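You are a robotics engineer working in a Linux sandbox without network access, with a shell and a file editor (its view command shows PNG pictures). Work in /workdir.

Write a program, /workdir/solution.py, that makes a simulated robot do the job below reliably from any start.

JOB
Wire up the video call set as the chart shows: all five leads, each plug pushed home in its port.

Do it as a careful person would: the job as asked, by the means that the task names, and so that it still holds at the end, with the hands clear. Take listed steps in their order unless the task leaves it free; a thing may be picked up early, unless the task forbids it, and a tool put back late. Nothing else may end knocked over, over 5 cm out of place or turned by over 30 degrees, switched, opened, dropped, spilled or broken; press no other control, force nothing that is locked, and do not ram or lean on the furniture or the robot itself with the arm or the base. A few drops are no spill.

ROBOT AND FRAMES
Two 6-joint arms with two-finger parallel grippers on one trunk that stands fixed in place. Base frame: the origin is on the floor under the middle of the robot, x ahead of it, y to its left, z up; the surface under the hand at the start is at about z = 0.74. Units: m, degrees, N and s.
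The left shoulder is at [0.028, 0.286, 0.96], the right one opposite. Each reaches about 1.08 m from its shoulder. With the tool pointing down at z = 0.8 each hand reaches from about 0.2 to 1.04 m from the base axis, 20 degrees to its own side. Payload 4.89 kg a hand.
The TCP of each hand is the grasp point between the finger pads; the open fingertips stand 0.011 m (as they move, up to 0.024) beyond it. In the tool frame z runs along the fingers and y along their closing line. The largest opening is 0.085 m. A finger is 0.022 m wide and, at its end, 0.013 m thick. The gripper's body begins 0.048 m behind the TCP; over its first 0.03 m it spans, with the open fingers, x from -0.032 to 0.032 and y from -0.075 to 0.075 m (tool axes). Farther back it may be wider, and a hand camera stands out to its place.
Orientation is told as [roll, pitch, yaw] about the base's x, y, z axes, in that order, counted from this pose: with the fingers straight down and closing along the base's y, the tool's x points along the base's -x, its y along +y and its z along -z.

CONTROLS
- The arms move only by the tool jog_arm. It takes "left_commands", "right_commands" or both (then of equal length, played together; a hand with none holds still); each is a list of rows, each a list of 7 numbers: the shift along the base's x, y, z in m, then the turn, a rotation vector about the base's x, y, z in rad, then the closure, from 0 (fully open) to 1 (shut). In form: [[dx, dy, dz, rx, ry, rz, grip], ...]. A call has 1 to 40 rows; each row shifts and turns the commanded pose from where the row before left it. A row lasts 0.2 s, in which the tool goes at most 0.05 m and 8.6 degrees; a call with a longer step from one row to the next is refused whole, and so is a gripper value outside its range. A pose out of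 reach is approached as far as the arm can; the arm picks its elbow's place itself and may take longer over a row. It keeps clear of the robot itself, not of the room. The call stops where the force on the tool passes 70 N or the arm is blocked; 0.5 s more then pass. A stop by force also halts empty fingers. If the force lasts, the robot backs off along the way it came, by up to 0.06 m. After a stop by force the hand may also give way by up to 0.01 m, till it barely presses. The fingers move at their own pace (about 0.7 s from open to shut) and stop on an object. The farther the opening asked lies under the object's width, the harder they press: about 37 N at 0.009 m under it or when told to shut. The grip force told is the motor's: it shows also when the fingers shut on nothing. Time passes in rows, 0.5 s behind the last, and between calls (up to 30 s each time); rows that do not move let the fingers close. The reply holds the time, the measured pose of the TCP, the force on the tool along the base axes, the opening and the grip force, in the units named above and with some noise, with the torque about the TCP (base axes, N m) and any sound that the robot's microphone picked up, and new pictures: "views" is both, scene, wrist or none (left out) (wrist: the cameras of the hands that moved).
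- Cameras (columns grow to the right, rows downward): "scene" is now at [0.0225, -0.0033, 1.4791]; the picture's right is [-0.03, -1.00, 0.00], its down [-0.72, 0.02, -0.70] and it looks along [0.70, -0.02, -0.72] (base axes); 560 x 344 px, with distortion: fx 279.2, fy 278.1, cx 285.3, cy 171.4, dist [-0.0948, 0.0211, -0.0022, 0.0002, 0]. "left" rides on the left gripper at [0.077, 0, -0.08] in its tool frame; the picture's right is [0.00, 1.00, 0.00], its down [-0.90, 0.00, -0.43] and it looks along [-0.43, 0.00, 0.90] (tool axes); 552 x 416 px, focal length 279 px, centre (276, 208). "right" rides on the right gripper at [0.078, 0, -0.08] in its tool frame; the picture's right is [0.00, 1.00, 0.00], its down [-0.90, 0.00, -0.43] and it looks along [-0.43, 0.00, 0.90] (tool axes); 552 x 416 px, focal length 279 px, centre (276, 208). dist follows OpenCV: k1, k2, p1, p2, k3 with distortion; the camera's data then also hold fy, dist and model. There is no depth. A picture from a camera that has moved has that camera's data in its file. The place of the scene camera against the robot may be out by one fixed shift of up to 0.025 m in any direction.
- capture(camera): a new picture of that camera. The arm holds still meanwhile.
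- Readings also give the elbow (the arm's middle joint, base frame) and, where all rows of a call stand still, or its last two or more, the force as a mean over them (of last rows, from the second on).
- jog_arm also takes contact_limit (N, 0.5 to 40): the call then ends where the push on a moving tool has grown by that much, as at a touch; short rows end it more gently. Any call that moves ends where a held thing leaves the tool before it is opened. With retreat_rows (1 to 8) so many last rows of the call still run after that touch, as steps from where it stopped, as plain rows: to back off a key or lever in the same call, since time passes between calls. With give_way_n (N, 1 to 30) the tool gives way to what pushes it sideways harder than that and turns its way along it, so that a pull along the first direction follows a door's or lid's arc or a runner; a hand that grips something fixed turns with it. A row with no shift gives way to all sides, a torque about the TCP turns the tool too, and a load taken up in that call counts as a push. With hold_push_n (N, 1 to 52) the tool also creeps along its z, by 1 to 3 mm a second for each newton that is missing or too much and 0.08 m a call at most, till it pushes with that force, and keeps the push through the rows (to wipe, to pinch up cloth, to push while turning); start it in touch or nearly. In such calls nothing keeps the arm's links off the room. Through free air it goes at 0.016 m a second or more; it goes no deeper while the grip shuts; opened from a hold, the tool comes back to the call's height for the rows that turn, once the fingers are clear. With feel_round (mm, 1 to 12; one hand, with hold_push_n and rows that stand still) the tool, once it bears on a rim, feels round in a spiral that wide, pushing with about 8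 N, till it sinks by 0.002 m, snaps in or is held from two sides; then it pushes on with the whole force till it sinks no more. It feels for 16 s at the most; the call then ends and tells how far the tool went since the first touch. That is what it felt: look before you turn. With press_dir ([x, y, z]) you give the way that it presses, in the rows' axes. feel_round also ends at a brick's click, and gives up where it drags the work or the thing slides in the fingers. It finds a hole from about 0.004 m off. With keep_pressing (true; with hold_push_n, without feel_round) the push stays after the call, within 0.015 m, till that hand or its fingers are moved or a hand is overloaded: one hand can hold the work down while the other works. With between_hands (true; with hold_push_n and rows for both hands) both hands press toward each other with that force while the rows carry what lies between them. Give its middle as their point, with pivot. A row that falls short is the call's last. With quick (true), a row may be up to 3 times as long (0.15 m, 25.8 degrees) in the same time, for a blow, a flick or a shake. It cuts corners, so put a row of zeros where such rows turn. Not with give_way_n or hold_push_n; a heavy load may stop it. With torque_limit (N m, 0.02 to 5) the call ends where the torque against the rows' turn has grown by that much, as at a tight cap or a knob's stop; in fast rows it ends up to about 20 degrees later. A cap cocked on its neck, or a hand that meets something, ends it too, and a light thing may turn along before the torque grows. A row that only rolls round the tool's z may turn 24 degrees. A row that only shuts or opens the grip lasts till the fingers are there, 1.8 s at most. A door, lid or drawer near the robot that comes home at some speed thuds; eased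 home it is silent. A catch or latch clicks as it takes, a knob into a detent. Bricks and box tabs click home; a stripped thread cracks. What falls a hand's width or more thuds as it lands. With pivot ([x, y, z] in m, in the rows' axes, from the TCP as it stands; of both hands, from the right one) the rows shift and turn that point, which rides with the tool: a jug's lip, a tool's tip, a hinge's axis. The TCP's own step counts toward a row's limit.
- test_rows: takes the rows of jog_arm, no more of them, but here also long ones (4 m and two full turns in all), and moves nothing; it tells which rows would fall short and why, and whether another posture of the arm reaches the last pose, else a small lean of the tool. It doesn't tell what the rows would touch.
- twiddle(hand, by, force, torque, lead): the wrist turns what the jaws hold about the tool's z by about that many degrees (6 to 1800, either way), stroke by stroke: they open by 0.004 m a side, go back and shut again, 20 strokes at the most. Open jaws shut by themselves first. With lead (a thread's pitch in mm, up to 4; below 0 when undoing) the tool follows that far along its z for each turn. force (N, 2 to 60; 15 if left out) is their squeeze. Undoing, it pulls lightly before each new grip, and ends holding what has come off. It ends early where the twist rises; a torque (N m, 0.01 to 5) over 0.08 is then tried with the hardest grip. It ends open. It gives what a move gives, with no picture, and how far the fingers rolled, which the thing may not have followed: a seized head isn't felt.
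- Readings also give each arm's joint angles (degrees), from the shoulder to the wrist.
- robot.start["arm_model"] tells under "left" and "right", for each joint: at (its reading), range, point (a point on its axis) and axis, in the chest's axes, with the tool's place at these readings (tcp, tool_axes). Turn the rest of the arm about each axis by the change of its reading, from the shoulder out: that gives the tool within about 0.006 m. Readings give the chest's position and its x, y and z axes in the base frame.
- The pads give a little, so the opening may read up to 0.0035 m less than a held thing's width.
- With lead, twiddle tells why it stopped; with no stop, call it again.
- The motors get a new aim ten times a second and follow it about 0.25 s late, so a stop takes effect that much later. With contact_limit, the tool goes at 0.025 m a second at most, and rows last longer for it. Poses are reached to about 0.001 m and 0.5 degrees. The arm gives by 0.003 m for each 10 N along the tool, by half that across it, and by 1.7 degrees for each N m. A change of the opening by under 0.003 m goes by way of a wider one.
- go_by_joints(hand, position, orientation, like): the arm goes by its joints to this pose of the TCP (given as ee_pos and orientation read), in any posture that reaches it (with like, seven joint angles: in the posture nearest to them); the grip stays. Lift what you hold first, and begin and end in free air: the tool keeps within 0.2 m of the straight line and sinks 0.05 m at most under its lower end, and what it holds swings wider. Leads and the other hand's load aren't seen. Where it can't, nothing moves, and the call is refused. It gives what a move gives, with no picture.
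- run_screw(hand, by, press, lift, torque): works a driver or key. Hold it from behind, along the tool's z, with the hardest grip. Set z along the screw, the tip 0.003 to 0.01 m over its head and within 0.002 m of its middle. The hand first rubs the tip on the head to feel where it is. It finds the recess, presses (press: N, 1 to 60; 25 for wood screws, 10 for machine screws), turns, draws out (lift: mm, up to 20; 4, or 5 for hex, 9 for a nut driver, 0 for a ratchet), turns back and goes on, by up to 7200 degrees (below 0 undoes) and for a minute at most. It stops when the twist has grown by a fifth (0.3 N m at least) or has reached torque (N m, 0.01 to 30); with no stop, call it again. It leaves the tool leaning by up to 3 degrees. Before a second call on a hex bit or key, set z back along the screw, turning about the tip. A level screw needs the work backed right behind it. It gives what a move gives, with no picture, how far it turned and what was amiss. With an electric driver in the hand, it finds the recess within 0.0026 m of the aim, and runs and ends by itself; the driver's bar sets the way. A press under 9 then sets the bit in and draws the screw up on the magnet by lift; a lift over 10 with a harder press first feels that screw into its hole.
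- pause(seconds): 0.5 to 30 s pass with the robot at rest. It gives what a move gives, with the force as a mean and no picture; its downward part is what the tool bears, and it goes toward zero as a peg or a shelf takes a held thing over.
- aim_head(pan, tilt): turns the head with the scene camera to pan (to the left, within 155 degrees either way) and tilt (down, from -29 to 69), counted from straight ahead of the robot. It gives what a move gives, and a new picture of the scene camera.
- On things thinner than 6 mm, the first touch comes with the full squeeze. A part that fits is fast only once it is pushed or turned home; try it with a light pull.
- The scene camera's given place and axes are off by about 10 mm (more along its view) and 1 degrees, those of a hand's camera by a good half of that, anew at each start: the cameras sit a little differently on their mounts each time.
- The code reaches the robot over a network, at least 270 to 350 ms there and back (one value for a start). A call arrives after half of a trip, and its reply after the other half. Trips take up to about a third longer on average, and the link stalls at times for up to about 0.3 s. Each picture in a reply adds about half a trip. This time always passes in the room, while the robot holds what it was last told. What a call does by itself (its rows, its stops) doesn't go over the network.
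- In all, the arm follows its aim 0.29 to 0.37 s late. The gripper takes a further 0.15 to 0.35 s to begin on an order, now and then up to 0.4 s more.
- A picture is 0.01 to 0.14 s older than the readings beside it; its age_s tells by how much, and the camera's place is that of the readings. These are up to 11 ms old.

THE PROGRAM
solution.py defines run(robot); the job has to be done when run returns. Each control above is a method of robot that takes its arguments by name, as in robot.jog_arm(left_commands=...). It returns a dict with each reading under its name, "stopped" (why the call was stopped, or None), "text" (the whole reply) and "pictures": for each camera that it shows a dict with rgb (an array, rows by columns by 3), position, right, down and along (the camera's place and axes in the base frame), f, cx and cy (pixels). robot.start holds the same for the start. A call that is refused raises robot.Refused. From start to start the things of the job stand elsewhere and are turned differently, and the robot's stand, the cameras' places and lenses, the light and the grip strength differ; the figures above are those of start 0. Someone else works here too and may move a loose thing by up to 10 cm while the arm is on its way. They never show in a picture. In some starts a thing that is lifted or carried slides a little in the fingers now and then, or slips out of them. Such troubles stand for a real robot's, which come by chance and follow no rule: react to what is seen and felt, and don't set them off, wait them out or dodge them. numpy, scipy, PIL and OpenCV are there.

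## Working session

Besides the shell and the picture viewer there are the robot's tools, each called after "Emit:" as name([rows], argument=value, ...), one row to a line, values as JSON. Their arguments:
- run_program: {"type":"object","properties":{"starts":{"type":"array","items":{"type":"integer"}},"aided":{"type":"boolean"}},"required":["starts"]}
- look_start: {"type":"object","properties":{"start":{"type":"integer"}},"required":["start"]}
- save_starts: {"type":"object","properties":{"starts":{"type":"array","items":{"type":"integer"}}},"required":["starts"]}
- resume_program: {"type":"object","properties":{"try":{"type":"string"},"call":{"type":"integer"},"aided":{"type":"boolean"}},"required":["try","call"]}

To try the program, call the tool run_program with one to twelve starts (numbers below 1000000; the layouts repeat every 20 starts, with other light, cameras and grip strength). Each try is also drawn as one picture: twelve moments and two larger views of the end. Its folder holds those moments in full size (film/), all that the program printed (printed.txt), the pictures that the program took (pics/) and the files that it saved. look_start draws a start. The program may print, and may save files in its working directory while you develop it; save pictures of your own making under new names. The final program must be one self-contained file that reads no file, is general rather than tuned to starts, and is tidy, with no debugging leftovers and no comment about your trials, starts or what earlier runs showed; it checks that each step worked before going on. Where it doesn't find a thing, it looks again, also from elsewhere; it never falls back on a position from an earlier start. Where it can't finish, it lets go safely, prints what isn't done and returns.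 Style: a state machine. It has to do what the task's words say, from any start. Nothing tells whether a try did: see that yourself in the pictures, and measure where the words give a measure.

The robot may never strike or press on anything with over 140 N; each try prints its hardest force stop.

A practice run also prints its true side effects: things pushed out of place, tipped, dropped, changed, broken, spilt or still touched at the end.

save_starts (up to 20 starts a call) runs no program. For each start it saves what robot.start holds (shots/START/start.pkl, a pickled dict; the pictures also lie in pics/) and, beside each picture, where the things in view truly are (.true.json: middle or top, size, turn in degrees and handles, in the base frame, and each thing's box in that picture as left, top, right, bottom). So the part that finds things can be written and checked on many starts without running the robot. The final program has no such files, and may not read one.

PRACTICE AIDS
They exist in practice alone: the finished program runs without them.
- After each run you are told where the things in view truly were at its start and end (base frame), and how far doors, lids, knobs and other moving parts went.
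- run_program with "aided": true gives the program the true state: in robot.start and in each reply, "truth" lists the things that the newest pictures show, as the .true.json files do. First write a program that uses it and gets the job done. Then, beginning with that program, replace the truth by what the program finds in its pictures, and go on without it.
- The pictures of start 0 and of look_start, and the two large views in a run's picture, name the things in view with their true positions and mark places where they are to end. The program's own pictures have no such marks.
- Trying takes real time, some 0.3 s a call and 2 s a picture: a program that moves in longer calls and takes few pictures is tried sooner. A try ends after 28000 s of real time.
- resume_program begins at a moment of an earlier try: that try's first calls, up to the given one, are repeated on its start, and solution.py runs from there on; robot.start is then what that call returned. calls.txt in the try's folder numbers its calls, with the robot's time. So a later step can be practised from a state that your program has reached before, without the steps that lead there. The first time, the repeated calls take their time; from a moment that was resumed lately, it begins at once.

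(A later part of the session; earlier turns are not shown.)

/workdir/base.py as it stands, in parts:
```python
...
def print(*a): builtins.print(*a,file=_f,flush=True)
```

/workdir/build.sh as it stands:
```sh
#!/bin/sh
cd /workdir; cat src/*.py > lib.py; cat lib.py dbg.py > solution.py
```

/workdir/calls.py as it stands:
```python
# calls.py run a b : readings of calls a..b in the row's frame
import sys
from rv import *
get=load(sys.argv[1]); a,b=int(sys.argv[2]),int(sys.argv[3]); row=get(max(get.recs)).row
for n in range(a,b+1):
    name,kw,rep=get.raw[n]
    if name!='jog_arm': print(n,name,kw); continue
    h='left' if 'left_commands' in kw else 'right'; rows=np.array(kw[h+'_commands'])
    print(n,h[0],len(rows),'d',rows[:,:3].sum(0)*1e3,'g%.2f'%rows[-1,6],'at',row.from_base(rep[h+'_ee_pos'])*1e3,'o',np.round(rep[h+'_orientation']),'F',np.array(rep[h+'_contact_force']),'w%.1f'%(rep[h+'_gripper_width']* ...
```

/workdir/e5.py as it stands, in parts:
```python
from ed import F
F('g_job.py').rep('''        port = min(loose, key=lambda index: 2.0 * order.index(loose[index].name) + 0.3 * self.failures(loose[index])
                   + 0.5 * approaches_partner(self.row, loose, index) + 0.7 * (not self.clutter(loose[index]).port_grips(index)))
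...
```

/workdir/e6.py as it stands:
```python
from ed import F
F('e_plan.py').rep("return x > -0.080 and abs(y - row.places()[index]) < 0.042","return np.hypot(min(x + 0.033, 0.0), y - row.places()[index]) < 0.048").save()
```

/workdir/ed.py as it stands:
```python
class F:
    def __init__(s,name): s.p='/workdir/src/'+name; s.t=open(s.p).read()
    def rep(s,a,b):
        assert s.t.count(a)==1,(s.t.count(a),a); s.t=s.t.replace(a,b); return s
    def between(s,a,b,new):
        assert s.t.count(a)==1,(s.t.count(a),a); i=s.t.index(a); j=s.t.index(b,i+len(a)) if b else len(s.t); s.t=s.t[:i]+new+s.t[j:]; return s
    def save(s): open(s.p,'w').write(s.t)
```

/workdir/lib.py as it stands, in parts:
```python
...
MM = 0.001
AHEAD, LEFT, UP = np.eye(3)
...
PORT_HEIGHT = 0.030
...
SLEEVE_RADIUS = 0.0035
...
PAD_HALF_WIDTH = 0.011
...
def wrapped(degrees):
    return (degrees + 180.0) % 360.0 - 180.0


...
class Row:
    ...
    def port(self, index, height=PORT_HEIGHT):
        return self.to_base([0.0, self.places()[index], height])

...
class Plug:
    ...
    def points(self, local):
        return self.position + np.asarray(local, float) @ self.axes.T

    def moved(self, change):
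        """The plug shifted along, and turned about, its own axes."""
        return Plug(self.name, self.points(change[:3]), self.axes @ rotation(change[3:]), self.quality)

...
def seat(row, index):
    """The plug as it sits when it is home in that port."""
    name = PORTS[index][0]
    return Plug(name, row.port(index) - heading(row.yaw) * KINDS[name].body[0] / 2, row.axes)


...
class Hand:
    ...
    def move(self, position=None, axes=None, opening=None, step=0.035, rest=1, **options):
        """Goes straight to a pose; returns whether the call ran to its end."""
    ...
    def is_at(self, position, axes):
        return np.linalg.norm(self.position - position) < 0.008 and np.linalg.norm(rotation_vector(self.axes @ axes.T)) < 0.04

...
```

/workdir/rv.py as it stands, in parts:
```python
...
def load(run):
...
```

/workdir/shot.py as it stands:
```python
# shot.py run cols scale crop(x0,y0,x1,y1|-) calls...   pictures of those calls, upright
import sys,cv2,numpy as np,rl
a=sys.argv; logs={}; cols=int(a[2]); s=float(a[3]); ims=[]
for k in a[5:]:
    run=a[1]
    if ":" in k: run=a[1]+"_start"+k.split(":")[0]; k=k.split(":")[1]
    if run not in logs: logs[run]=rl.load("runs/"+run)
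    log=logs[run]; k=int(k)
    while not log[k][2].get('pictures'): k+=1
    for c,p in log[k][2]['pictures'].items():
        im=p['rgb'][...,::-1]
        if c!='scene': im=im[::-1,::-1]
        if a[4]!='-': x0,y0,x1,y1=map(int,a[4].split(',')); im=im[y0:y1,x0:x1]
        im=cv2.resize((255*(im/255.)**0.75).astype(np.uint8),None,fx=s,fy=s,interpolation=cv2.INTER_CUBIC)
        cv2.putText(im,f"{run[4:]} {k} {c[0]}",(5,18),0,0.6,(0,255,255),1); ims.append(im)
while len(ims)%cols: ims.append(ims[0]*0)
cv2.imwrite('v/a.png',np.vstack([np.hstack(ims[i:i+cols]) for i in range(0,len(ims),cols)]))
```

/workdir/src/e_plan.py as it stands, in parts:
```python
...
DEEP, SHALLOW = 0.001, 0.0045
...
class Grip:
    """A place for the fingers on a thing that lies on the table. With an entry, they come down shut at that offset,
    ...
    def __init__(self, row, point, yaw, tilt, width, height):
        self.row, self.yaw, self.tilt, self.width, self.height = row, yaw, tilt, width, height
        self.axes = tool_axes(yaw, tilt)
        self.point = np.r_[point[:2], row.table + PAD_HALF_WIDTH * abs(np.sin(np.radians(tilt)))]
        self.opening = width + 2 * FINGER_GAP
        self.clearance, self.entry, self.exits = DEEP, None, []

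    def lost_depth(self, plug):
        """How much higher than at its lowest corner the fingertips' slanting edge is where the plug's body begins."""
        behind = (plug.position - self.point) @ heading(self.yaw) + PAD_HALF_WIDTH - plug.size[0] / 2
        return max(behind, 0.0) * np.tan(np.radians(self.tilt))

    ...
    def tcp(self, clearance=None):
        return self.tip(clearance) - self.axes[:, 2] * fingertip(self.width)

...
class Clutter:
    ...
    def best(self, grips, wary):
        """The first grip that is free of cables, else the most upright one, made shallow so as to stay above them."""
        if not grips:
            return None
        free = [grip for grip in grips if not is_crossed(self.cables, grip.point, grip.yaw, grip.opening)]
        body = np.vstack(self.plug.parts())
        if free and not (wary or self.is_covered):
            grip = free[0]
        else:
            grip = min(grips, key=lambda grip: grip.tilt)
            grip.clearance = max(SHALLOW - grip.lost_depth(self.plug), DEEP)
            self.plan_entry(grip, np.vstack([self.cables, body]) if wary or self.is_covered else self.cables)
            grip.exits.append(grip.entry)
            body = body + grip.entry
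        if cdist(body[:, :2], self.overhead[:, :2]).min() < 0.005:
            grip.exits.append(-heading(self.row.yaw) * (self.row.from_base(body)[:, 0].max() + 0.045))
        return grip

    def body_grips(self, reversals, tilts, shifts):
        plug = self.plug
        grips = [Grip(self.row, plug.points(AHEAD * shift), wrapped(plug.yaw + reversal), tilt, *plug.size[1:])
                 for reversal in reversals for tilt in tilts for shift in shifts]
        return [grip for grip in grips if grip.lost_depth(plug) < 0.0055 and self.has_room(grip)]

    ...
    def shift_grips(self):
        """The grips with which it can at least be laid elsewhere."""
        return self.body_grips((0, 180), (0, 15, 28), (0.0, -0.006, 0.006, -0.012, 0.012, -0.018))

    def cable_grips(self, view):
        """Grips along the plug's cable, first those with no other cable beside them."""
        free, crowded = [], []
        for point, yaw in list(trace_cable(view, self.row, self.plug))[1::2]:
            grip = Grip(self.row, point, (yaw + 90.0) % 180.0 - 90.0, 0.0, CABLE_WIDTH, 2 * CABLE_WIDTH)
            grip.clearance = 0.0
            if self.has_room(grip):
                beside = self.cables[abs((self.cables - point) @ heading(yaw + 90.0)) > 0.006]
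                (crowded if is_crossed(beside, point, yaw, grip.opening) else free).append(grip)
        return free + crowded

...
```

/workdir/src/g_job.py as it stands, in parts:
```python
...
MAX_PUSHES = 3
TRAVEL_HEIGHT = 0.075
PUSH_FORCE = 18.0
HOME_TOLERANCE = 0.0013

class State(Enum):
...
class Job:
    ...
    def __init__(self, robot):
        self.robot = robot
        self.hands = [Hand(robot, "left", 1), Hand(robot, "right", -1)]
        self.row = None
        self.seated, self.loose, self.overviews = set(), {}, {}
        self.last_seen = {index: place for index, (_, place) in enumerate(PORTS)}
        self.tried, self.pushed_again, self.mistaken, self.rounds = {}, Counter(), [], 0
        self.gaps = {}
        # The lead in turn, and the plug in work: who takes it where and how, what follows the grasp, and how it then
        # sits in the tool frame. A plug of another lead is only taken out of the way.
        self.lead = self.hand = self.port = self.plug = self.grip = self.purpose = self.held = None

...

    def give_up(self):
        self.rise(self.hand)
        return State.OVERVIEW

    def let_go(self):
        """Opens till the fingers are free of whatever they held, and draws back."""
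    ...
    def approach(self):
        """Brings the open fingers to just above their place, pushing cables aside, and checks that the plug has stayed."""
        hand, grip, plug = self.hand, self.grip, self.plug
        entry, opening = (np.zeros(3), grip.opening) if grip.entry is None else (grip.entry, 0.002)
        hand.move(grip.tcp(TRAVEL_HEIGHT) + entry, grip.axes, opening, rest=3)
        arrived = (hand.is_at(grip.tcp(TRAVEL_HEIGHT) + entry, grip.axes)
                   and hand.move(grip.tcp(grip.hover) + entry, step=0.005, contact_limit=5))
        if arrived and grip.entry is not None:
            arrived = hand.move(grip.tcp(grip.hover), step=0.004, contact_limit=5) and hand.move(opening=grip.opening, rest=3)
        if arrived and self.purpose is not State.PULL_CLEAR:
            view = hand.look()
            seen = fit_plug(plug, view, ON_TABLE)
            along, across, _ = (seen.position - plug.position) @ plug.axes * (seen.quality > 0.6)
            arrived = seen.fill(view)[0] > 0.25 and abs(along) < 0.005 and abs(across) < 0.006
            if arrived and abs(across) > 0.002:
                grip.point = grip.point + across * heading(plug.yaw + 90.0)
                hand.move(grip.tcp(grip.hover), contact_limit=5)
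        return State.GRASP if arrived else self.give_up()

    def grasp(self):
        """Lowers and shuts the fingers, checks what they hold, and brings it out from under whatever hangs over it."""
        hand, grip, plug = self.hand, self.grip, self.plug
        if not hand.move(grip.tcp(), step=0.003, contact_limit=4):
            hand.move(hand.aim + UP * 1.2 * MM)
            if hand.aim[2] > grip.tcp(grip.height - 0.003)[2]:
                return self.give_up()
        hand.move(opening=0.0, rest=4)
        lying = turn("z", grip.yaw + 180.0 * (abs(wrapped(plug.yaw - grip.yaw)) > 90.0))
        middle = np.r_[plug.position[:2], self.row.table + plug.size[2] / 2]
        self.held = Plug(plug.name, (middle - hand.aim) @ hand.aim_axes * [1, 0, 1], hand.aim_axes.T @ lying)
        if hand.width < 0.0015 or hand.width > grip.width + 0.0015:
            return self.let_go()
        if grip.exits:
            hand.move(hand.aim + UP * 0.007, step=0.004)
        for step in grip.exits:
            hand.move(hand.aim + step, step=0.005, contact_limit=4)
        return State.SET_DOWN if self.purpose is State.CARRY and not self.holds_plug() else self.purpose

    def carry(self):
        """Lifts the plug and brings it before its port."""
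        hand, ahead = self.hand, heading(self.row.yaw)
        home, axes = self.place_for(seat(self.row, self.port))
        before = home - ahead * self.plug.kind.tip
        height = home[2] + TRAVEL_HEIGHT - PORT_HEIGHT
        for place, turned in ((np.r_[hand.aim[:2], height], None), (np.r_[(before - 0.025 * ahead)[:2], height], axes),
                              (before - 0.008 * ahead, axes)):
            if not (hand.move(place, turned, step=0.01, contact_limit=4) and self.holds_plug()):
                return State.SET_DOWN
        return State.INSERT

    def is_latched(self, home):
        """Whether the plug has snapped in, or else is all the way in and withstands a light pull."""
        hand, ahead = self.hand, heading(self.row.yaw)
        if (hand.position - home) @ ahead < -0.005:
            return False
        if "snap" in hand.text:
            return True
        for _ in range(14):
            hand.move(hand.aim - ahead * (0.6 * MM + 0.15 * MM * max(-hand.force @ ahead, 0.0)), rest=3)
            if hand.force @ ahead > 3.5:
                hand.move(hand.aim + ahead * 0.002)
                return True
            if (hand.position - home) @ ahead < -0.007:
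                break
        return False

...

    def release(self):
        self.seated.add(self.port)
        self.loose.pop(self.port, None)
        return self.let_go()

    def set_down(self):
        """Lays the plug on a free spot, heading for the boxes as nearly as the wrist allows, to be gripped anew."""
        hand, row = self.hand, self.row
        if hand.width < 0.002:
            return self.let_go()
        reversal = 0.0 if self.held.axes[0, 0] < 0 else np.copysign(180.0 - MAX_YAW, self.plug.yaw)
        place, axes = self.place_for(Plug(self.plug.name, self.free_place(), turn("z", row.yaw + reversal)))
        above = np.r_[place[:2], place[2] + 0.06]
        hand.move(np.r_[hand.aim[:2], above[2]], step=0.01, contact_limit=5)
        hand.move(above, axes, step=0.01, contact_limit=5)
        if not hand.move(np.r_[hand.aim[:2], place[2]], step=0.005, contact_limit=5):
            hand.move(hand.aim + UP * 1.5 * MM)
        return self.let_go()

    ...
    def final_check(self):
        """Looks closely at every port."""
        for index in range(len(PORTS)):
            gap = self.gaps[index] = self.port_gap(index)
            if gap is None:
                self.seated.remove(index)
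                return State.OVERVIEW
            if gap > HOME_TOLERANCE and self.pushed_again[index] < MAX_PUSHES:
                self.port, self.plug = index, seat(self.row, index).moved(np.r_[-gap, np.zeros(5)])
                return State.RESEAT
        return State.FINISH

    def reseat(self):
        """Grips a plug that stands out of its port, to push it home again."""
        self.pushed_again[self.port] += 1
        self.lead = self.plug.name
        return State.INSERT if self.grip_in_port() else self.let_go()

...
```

```bash
cd /workdir; python3 sum.py 018 | cut -c1-420
```

```text
== 018_start28 [814.5 -67.9 739.8 0. ] (cpu 15.3)
  ok: 0 2 5 4 3
  #116 p1 r[-93 272] y27 q1.05 try 1 CARRY tilt 15 yaw 27 shift -2 clr 4.5 entry [0. 0.] 
      #120 [-99 267 37] F [0.2 0.5 -0.1] w0.0 r 2 LIM | approach #118-121
  ok: 1se
  #147 p7 w[-52 -115] y0 q1.05 try 1 SET_DOWN tilt 0 yaw 0 shift -0  
      grasp #153-154>SET_DOWN w11.9 g34 | set_down #155-160
  ok: 6 8 9 7
      final_check #235-256>FINISH | 10 gaps 
== 018_start33 [814.3 -68.3 740.3 -0.1] (cpu 15.1)
  #27 p9 w[-27 -57] y12 q1.05 try 1 SET_DOWN tilt 0 yaw 12 shift -6  
      grasp #33-34>SET_DOWN w11.8 g36 | set_down #35-40
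  ok: 6 8 9 7 4se 5s 3 1 0
  #212 p2 g[-54 117] y-18 q1.05 try 1 CARRY tilt 15 yaw -18 shift -2 clr 4.5 entry [8. 16.] 
      grasp #220-223>CARRY w11.1 g37 | carry #224-226>INSERT w11.1 g36 | #227 [-35 159 53] F [-3. -0.8 -1. ] w10.7 r 10 LIM | #229 [-20 160 57] F [-1.2 -0.1 0.4] w10.7 the left tool went since the first touch: [0.0143, -0.0001, 0.0017] heard: sna | insert #227-229>RELEASE at [1.6 0.9 2.4] | final_check #236-248>RESEAT | reseat #249-251>INSERT | #252 [-26 99 43] F [-1.1 1.3 1.8] w19.8 r 5 LIM | insert #252-256>RELEASE
== 018_start34 [714.8 31.3 739.1 -0. ] (cpu 15.3)
  ok: 3 1
  #62 p8 y[-65 -271] y-11 q1.04 try 1 SET_DOWN tilt 0 yaw -11 shift 0  
      grasp #67-68>SET_DOWN w15.4 g43 | set_down #69-74
  #79 p0 g[-103 146] y-14 q1.05 try 1 CARRY tilt 15 yaw -14 shift -2  
      #84 [-111 148 27] F [-0.4 0.3 0.5] w19.2 r 5 LIM | grasp #84-86>CARRY w10.9 g43 | #87 [-108 147 79] F [-0.5 0.2 0.3] w0.1 r 6 LEFT | carry #87-87>SET_DOWN w0.1 g33 | set_down #88-89
  #94 p0 g[-100 145] y-14 q1.05 try 2 CARRY tilt 15 yaw -14 shift -2 clr 4.5 entry [0. -20.] 
      grasp #101-104>CARRY w10.7 g43 | #105 [-110 129 80] F [-1.4 -0.1 0.1] w0.0 r 6 LEFT | carry #105-105>SET_DOWN w0.0 g31 | set_down #106-107
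  ok: 0se 2
  #152 p9 w[-57 -132] y31 q1.05 try 1 CARRY tilt 15 yaw 31 shift -2  
      grasp #158-159>CARRY w12.1 g43 | #161 [-59 -237 96] F [0. 0.2 0.4] w0.0 heard: thud r 12 LEFT | carry #160-161>SET_DOWN w0.0 g35 | set_down #162-163
  ok: 9 7 5 4 6
  #257 p8 y[-97 -341] y-35 q1.00 try 1 CARRY tilt 15 yaw -35 shift -2  
      grasp #262-263>CARRY w15.3 g43 | carry #264-266>INSERT w15.3 g42 | #267 [-21 -240 51] F [-1.5 0.4 0.1] w14.7 heard: snap r 15 LIM | insert #267-267>RELEASE at [0.5 -0.2 0.5] | final_check #274-288>RESEAT | reseat #289-291>INSERT | #292 [-25 40 45. ] F [-0.7 1.5 0. ] w17.1 r 5 LIM | insert #292-297>RELEASE at [-2. 0.7 0.4] | final_check #305-319>RESEAT | reseat #320-322>INSERT | #323 [-25 40 44] F [-2. 0.6 2.3] 
== 018_start35 [813.8 -67.5 739.8 0.1] (cpu 12.9)
  ok: 9 7 4 5se
  #102 p0 g[-33 224] y-20 q1.05 try 1 SET_DOWN tilt 15 yaw -20 shift 0  
      grasp #107-108>SET_DOWN w10.6 g31 | set_down #109-114
  ok: 3f 1 0 2N 6 8
      final_check #228-237>RESEAT | reseat #238-240>INSERT | #241 [-24 158 44] F [-0.1 0.2 -0.7] w11.0 heard: snap r 5 LIM | insert #241-241>RELEASE at [-0.7 -1.4 0.2] | final_check #249-270>FINISH | 13 gaps 2:1.6
== 018_start37 [714.5 32.1 740.2 -0. ] (cpu 16.1)
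  ok: 6
      overview #41-47 seated 6
  ok: 8 9sef 7 5 4 0 2
  #177 p3 r[-181 177] y-8 q1.01 try 1 PULL_CLEAR tilt 0 yaw -8 shift -35 clr 0.0 entry [0. -16.] 
      grasp #184-188 w18.0 g0
  #193 p3 r[-181 176] y-8 q1.01 try 2 PULL_CLEAR tilt 0 yaw -4 shift -65 clr 0.0 entry [0. -16.] 
      grasp #200-201>PULL_CLEAR w3.3 g28 | pull_clear #202-207
  #212 p3 r[-179 164] y1 q1.05 try 3 SET_DOWN tilt 0 yaw 1 shift -0 clr 4.5 entry [0. -24.] 
      grasp #220-223>SET_DOWN w20.1 g28 | set_down #224-229
  ok: 3se 1
      final_check #273-294>FINISH | 10 gaps 
== 018_start39 [764.5 -68. 739.7 -0.2] (cpu 13.3)
  ok: 0 2 9 7 5
      overview #114-121 seated 02579
  ok: 4 6
  #159 p8 y[-83 -305] y-29 q0.99 try 1 SET_DOWN tilt 0 yaw -29 shift -18 clr 4.5 entry [4. -8.] 
      grasp #166-169>SET_DOWN w14.7 g29 | #172 [-120 -324 29] F [0.4 -0.3 0.2] w14.7 r 14 LIM | set_down #170-176
  ok: 8 3
  #216 p1 r[-85 312] y16 q0.85 try 1 CARRY tilt 15 yaw 16 shift -2 clr 4.5 entry [12. -20.] 
      #225 [-94 310. 35] F [0. -0.5 0.7] w0.2 r 3 LEFT | grasp #223-226>SET_DOWN w0.2 g23 | set_down #227-229
  #234 p0 r[-76 332] y33 q0.96 try 1 
      #239 [-49 327. 44] F [0.7 0.4 -0.9] w11.3 heard: pop | unplug #236-239>SET_DOWN | #242 [-152. 331 27. ] F [0.8 0. 0.9] w10.8 r 14 LIM | set_down #240-246
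  ok: 1se 0
      final_check #289-310>FINISH | 10 gaps 
```

```bash
cd /workdir; for s in 33 34 35; do echo == $s; awk '/^release/{b=""} {b=b"\n"$0} /^final_check/{print b; b=""} /^(reseat|insert)/{if(f)print b; b=""} /^final_check/{f=1}' runs/018_start$s/dbg.txt | grep -v '^$' | sed -E 's/ stops so far.*//; s/stopped in row.*//; s/\(cpu.*//' | grep -v overview | tr '\n' '|' | sed -E 's/ +/ /g; s/\| gap/,/g' | cut -c1-1800; echo; done
```

```text
== 33
release #230-231 -> OVERVIEW , 0 #236-237 0.1, 1 #238-239 -0.2, 2 #240-241 -0.6, 3 #242-248 2.0|final_check #236-248 -> RESEAT |reseat #249-251 -> INSERT | #252 [-26.6 99.5 43.8] F [-1.1 1.3 1.8] w19.8 |insert #252-256 -> RELEASE at [-2.4 -0.5 -0.6] |release #257-259 -> OVERVIEW , 0 #264-265 -0.4, 1 #266-267 0.1, 2 #268-269 -0.2, 3 #270-272 0.9, 4 #273-274 0.4, 5 #275-277 0.0, 6 #278-279 0.1, 7 #280-281 0.4, 8 #282-283 -0.1, 9 #284-285 0.2|final_check #264-285 -> FINISH |

== 34
release #268-269 -> OVERVIEW , 0 #274-275 0.1, 1 #276-277 0.9, 2 #278-279 0.2, 3 #280-282 0.2, 4 #283-288 1.4|final_check #274-288 -> RESEAT |reseat #289-291 -> INSERT | #292 [-25.6 40.3 45. ] F [-0.7 1.5 0. ] w17.1 |insert #292-297 -> RELEASE at [-2. 0.7 0.4] |release #298-300 -> OVERVIEW , 0 #305-306 0.3, 1 #307-308 0.9, 2 #309-310 0.3, 3 #311-313 0.1, 4 #314-319 1.4|final_check #305-319 -> RESEAT |reseat #320-322 -> INSERT | #323 [-25.1 40.2 44.2] F [-2. 0.6 2.3] w17.1 |insert #323-327 -> RELEASE at [-1.7 0.3 0.1] |release #328-330 -> OVERVIEW , 0 #335-336 0.1, 1 #337-338 0.4, 2 #339-340 -0.1, 3 #341-343 -0.0, 4 #344-345 1.0, 5 #346-348 0.1, 6 #349-350 -0.4, 7 #351-352 0.1, 8 #353-354 0.2, 9 #355-356 0.4|final_check #335-356 -> FINISH |

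== 35
release #222-223 -> OVERVIEW , 0 #228-229 0.1, 1 #230-231 0.6, 2 #232-237 1.6|final_check #228-237 -> RESEAT |reseat #238-240 -> INSERT | #241 [-24.3 158.6 44.7] F [-0.1 0.2 -0.7] w11.0 heard: snap |insert #241-241 -> RELEASE at [-0.7 -1.4 0.2] |release #242-244 -> OVERVIEW , 0 #249-250 0.1, 1 #251-252 0.2, 2 #253-254 -0.5, 3 #255-257 -0.1, 4 #258-259 0.2, 5 #260-262 0.2, 6 #263-264 -0.1, 7 #265-266 0.5, 8 #267-268 0.1, 9 #269-270 0.6|final_check #249-270 -> FINISH |
```

```bash
cd /workdir; grep -n -A9 "port 2" runs/018_start35/dbg.txt | cut -c1-220 | sed -E 's/ stops so far.*//'; python3 calls.py 018_start35 176 190 | cut -c1-170; python3 - <<'E'
from rv import *
for run,ns in (('018_start35',(233,235,237,254)),('018_start34',(284,286,288,315,345)),('018_start33',(244,246,248,272))):
    get=load(run)
    for n in ns:
        v=get(n); t=[x for x in v.truth if 'plug' in x['name']]
        print(run,v.n,[(x['name'][0],(np.array(x['middle'])*1e3).round(1).tolist(),x.get('turn',x.get('turned'))) for x in t][:6])
print(v.truth[1])
E
```

```text
65:inspect #173-174 -> APPROACH port 2 l g[-86 201] y-70 q1.05 try 1 CARRY tilt 15 yaw -70 shift -2 clr 1.0 
66-approach #175-178 -> GRASP 
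67-grasp #179-180 -> CARRY w10.8 g31 
68-carry #181-183 -> INSERT w10.7 g31 
69-     #184 [-22.8 160.1 51.4] F [2.8 0.1 0.4] w10.7 stopped in row 15 (left hand): the force on the tool changed by as much as was asked; the 
70-insert #184-186 -> RELEASE at [-0.4 0.2 -0.2] 
71-release #187-188 -> OVERVIEW 
72-overview #189-192 -> INSPECT seated 01234579 | 6 y[-110 -256] y6 q0.98; 8 y[-104 -316] y6 q0.91 
73-inspect #193-195 -> APPROACH port 6 r y[-110 -256] y6 q0.99 try 1 CARRY tilt 15 yaw 6 shift -2 clr 1.0 
74-approach #196-198 -> GRASP 
176 l 14 d [  0.1   0.3 -63.1] g0.78 at [-87.6 208.5  36. ] o [ -0. -15. -70.] F [-0.3  0.   0.1] w19.2 g0  
177 capture {'camera': 'left'}
178 l 2 d [1.8 0.9 0.6] g0.78 at [-87.9 209.   36.7] o [ -0. -15. -70.] F [0.2 0.5 0.8] w19.2 g0  
179 l 5 d [  0.3   0.2 -10.8] g0.78 at [-88.7 209.6  26.6] o [ -0. -15. -70.] F [ 0.  -0.7  0.1] w19.2 g0  
180 l 5 d [0. 0. 0.] g1.00 at [-88.8 209.6  26.7] o [ -0. -15. -70.] F [-0.3  0.7 -0.4] w10.8 g31  
181 l 8 d [ 0.   0.  69.5] g1.00 at [-88.4 207.7  96.6] o [ -0. -15. -70.] F [ 0.6 -0.9 -0.9] w10.8 g30  
182 l 12 d [ 26.4 -49.1  -0. ] g1.00 at [-60.9 159.6  96.8] o [ -0. -15.   0.] F [ 0.1 -0.3 -0.6] w11.3 g31  
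183 l 6 d [ 16.8   0.1 -45.1] g1.00 at [-44.9 161.   50.4] o [ -0. -15.   0.] F [0.4 0.  0.5] w10.7 g31  
184 l 16 d [30.1 -0.2  0.3] g1.00 at [-22.8 160.1  51.4] o [ -0. -15.  -0.] F [2.8 0.1 0.4] w10.7 g31 stopped in row 15 (left hand): 
185 l 4 d [-0.6 -0.   0. ] g1.00 at [-23.  160.2  51.2] o [ -0. -15.  -0.] F [ 4.9 -2.1  1.1] w10.7 g31  
186 l 2 d [2. 0. 0.] g1.00 at [-22.9 160.2  51.3] o [ -0. -15.  -0.] F [-1.6 -2.9  2.3] w10.7 g30  
187 l 5 d [0. 0. 0.] g0.73 at [-22.4 161.5  50.3] o [ -0. -15.   0.] F [ 0.4 -0.5  0.1] w22.8 g0  
188 l 5 d [-10.2   0.2  38.7] g0.73 at [-33.5 160.4  89.2] o [ -0. -15.   0.] F [0.4 0.5 0. ] w22.8 g0  
189 l 6 d [-67.8  29.3 145.4] g0.00 at [-102.4  189.3  237.3] o [0. 5. 0.] F [-0.8 -0.2 -0.1] w85.4 g0  
190 capture {'camera': 'left'}Traceback (most recent call last):
  File "<stdin>", line 6, in <module>
KeyError: 'middle'
```

```bash
cd /workdir; python3 - <<'E'
from rv import *
get=load('018_start35'); v=get(233); print(v.truth[1])
print(get.raw[184][2]['text'][:900])
for run,ns in (('018_start35',(190,233,254)),('018_start34',(284,315,345)),('018_start33',(244,272))):
    get=load(run)
    for n in ns:
        v=get(n); t=[x for x in v.truth if 'plug' in x['name']]
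        k=[k for k in t[0] if isinstance(t[0][k],(list,tuple)) and len(t[0][k])==3][0]
        print(run,v.n,[(x['name'][0],(np.array(x[k])*1e3).round(1).tolist(),[x[q] for q in x if 'turn' in q]) for x in t][:6])
E
python3 shot.py 018 4 2 176,130,376,300 35:233 35:235 35:254 34:284 34:286 34:345 33:244 33:272
```

```text
{'name': 'green plug', 'centre': [0.801, 0.092, 0.77], 'size': [0.011, 0.011, 0.052], 'yaw': -90.0, 'tilt': 89, 'foot_top_z': [0.764, 0.776]}
t: 442.4
left_ee_pos: [0.7907, 0.0925, 0.7912]
left_orientation: [-0.2, -14.9, -0.2]
left_contact_force: [2.8, 0.1, 0.4]
left_ft_torque: [-0.01, -0.14, -0.04]
left_gripper_width: 0.0107
left_finger_force: 30.7
left_joint angles: [15.7, 49.2, 0.0, 77.9, 141.6, 93.8, 15.0]
left_elbow: [0.3676, 0.327, 1.2369]
right_ee_pos: [0.7134, -0.2581, 0.9741]
right_orientation: [0.1, 4.6, 0.2]
right_contact_force: [-0.2, 0.5, 0.5]
right_ft_torque: [-0.01, 0.01, 0.01]
right_gripper_width: 0.0851
right_finger_force: 0.0
right_joint angles: [2.4, 28.6, 0.0, 77.6, 101.6, 89.8, 2.1]
right_elbow: [0.2607, -0.4042, 1.3315]
left joints allow a turn about the tool's z of: [190.0, -160.0]
chest position: [0.0014, 0.001, 0.961]
chest axes: [[1.0, 0.0, -0.0001], [0.0, 1.0, 0.0], [0.0001, 0.0, 1.0]]
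head pan, tilt: [-7.2, 47.3]
stopped in row 15 (left hand): the force on the tool changed by as much as was asked; t
018_start35 190 [('g', [801.0, 92.0, 770.0], []), ('g', [803.0, 258.0, 770.0], []), ('r', [799.0, 176.0, 770.0], []), ('r', [799.0, 33.0, 770.0], []), ('b', [801.0, -28.0, 770.0], []), ('b', [800.0, -108.0, 770.0], [])]
018_start35 233 [('g', [801.0, 92.0, 770.0], []), ('g', [803.0, 258.0, 770.0], []), ('r', [799.0, 176.0, 770.0], []), ('r', [799.0, 33.0, 770.0], []), ('b', [801.0, -28.0, 770.0], []), ('b', [800.0, -108.0, 770.0], [])]
018_start35 254 [('g', [803.0, 92.0, 770.0], []), ('g', [803.0, 258.0, 770.0], []), ('r', [799.0, 176.0, 770.0], []), ('r', [799.0, 33.0, 770.0], []), ('b', [801.0, -28.0, 770.0], []), ('b', [800.0, -108.0, 770.0], [])]
018_start34 284 [('g', [703.0, 358.0, 770.0], []), ('g', [703.0, 192.0, 770.0], []), ('r', [699.0, 276.0, 770.0], []), ('r', [699.0, 132.0, 770.0], []), ('b', [700.0, 72.0, 769.0], []), ('b', [701.0, -8.0, 770.0], [])]
018_start34 315 [('g', [703.0, 358.0, 770.0], []), ('g', [703.0, 192.0, 770.0], []), ('r', [699.0, 276.0, 770.0], []), ('r', [699.0, 132.0, 770.0], []), ('b', [700.0, 72.0, 769.0], []), ('b', [701.0, -8.0, 770.0], [])]
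018_start34 345 [('g', [703.0, 358.0, 770.0], []), ('g', [703.0, 192.0, 770.0], []), ('r', [699.0, 276.0, 770.0], []), ('r', [699.0, 132.0, 770.0], []), ('b', [700.0, 72.0, 769.0], []), ('b', [701.0, -8.0, 770.0], [])]
018_start33 244 [('g', [803.0, 92.0, 770.0], []), ('r', [799.0, 176.0, 770.0], []), ('r', [798.0, 32.0, 769.0], []), ('b', [800.0, -28.0, 770.0], []), ('b', [800.0, -108.0, 771.0], []), ('y', [803.0, -168.0, 770.0], [])]
018_start33 272 [('g', [803.0, 92.0, 770.0], []), ('r', [799.0, 176.0, 770.0], []), ('r', [799.0, 32.0, 769.0], []), ('b', [800.0, -28.0, 770.0], []), ('b', [800.0, -108.0, 771.0], []), ('y', [803.0, -168.0, 770.0], [])]
```

View /workdir/v/a.png

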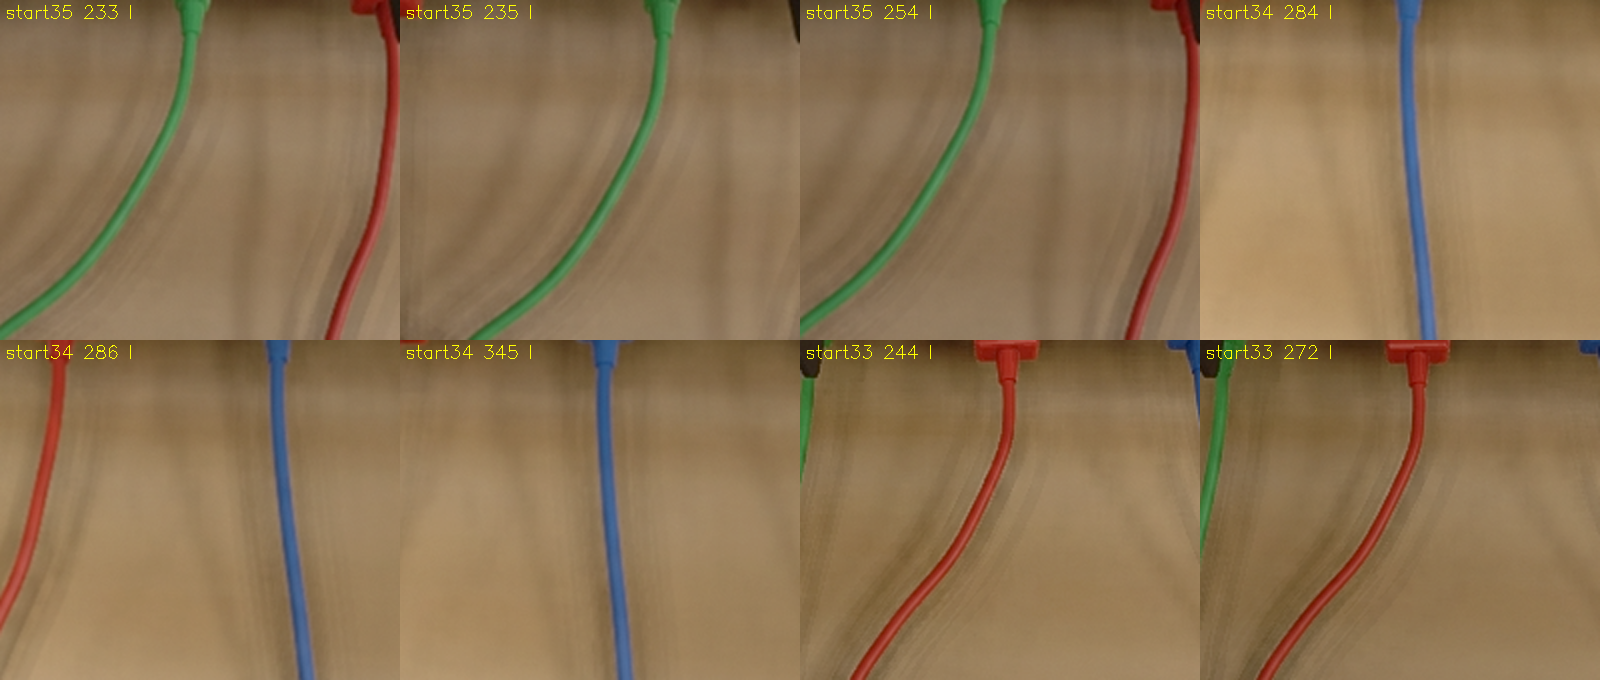

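```bash
cd /workdir; grep -E "^overview" runs/018_start37/dbg.txt | sed -n '8,11p' | cut -c1-200; python3 shot.py 018 4 0.8 - 37:24 37:174 37:179 37:214 39:161 39:218 39:222 39:235 28:117 33:213 34:89 34:165
```

```text
overview #156-159 -> INSPECT seated 0456789 | 1 r[-171 205] y-15 q1.04; 2 g[-48 152] y1 q1.05; 3 r[-183 173] y-11 q0.93 
overview #173-176 -> INSPECT seated 02456789 | 1 r[-171 205] y-15 q0.92; 3 r[-181 176] y-9 q1.00 
overview #189-192 -> INSPECT seated 02456789 | 1 r[-171 205] y-15 q0.93; 3 r[-181 175] y-9 q1.00 
overview #208-211 -> INSPECT seated 02456789 | 1 r[-171 204] y-15 q0.97; 3 r[-179 163] y1 q1.05 
```

View /workdir/v/a.png

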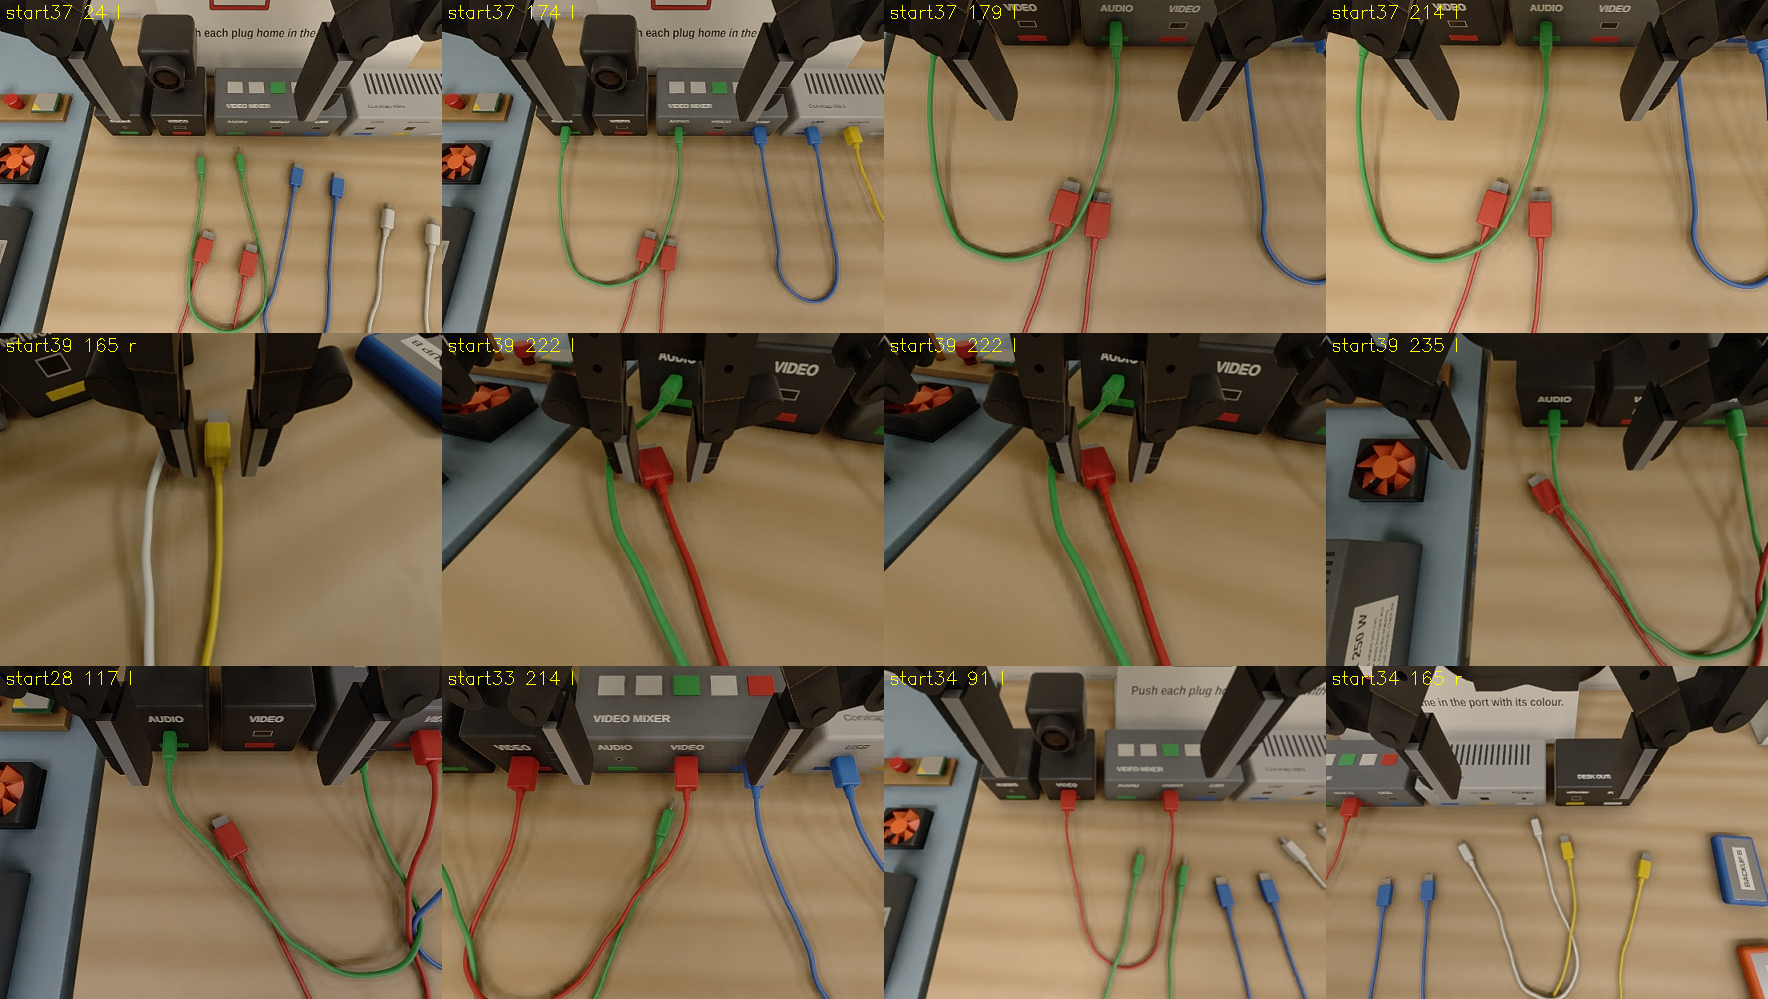

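```bash
cd /workdir; cat > e7.py <<'E'
from ed import F
f=F('e_plan.py')
f.rep('''        self.clearance, self.entry, self.exits = DEEP, None, []
''','''        self.clearance, self.entry, self.exits = DEEP, None, []
''')
f.rep('''            grip.clearance = max(SHALLOW - grip.lost_depth(self.plug), DEEP)
''','''            if grip.width > 2 * SLEEVE_RADIUS:
                grip.clearance = max(SHALLOW - grip.lost_depth(self.plug), DEEP)
''')
f.rep('''        """The grips with which it can at least be laid elsewhere."""
        return self.body_grips((0, 180), (0, 15, 28), (0.0, -0.006, 0.006, -0.012, 0.012, -0.018))
''','''        """The grips with which it can at least be laid elsewhere: on its body, or else on its sleeve."""
        plug = self.plug
        behind = plug.points(-AHEAD * (plug.size[0] / 2 + PAD_HALF_WIDTH + 3 * MM))
        on_sleeve = [Grip(self.row, behind, wrapped(plug.yaw + reversal), 0.0, 2 * SLEEVE_RADIUS, plug.size[2]) for reversal in (0, 180)]
        return self.body_grips((0, 180), (0, 15, 28), (0.0, -0.006, 0.006, -0.012, -0.018)) + list(filter(self.has_room, on_sleeve))
''')
f.rep('self.plug))[1::2]:','self.plug))[3::2]:')
f.save()
f=F('g_job.py')
f.rep('TRAVEL_HEIGHT = 0.075\n','TRAVEL_HEIGHT = 0.075\nCARRY_HEIGHT = 0.060\n')
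f.rep('height = home[2] + TRAVEL_HEIGHT - PORT_HEIGHT','height = home[2] + CARRY_HEIGHT - PORT_HEIGHT')
f.rep('''        arrived = (hand.is_at(grip.tcp(TRAVEL_HEIGHT) + entry, grip.axes)
                   and hand.move(grip.tcp(grip.hover) + entry, step=0.005, contact_limit=5))
''','''        arrived = hand.is_at(grip.tcp(TRAVEL_HEIGHT) + entry, grip.axes) and self.lower(grip.tcp(grip.hover) + entry, 0.005, 0.003)
''')
f.rep('''        if not hand.move(grip.tcp(), step=0.003, contact_limit=4):
            hand.move(hand.aim + UP * 1.2 * MM)
            if hand.aim[2] > grip.tcp(grip.height - 0.003)[2]:
                return self.give_up()
''','''        if not self.lower(grip.tcp(), 0.003, grip.height - grip.clearance - 0.003):
            return self.give_up()
''')
f.rep('''        if not hand.move(np.r_[hand.aim[:2], place[2]], step=0.005, contact_limit=5):
            hand.move(hand.aim + UP * 1.5 * MM)
''','''        self.lower(np.r_[hand.aim[:2], place[2]], 0.005)
''')
f.rep('''    def give_up(self):''','''    def lower(self, place, step, leeway=0.0):
        """Lowers the hand, easing off at a touch; returns whether it got within leeway of the place."""
        hand = self.hand
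        if hand.move(place, step=step, contact_limit=4.5):
            return True
        hand.move(hand.aim + UP * 1.2 * MM)
        return hand.aim[2] < place[2] + leeway

    def give_up(self):''')
f.rep('''    def release(self):
        self.seated.add(self.port)
        self.loose.pop(self.port, None)
        return self.let_go()
''','''    def release(self):
        """Lets go of the plug in its port. One that went in without a snap may only be jammed, so it is pushed again."""
        is_unsure = not self.snapped and self.port not in self.seated
        self.seated.add(self.port)
        self.loose.pop(self.port, None)
        self.plug = seat(self.row, self.port)
        self.let_go()
        return State.RESEAT if is_unsure else State.OVERVIEW
''')
f.rep('''        if (hand.position - home) @ ahead < -0.005:
            return False
        if "snap" in hand.text:
            return True
''','''        self.snapped = "snap" in hand.text
        if (hand.position - home) @ ahead < -0.005:
            return False
        if self.snapped:
            return True
''')
f.rep('        self.gaps = {}\n','        self.gaps, self.snapped = {}, False\n')
f.rep('''        self.pushed_again[self.port] += 1
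        self.lead''','''        self.lead''')
f.rep('''                self.port, self.plug = index, seat(self.row, index).moved(np.r_[-gap, np.zeros(5)])
''','''                self.pushed_again[index] += 1
                self.port, self.plug = index, seat(self.row, index).moved(np.r_[-gap, np.zeros(5)])
''')
f.rep('Grips a plug that stands out of its port, to push it home again.','Grips a plug that may not be home in its port, to push it again.')
f.save()
E
python3 e7.py; ./build.sh; python3 -c "import solution"
```

```text
(no output)
```

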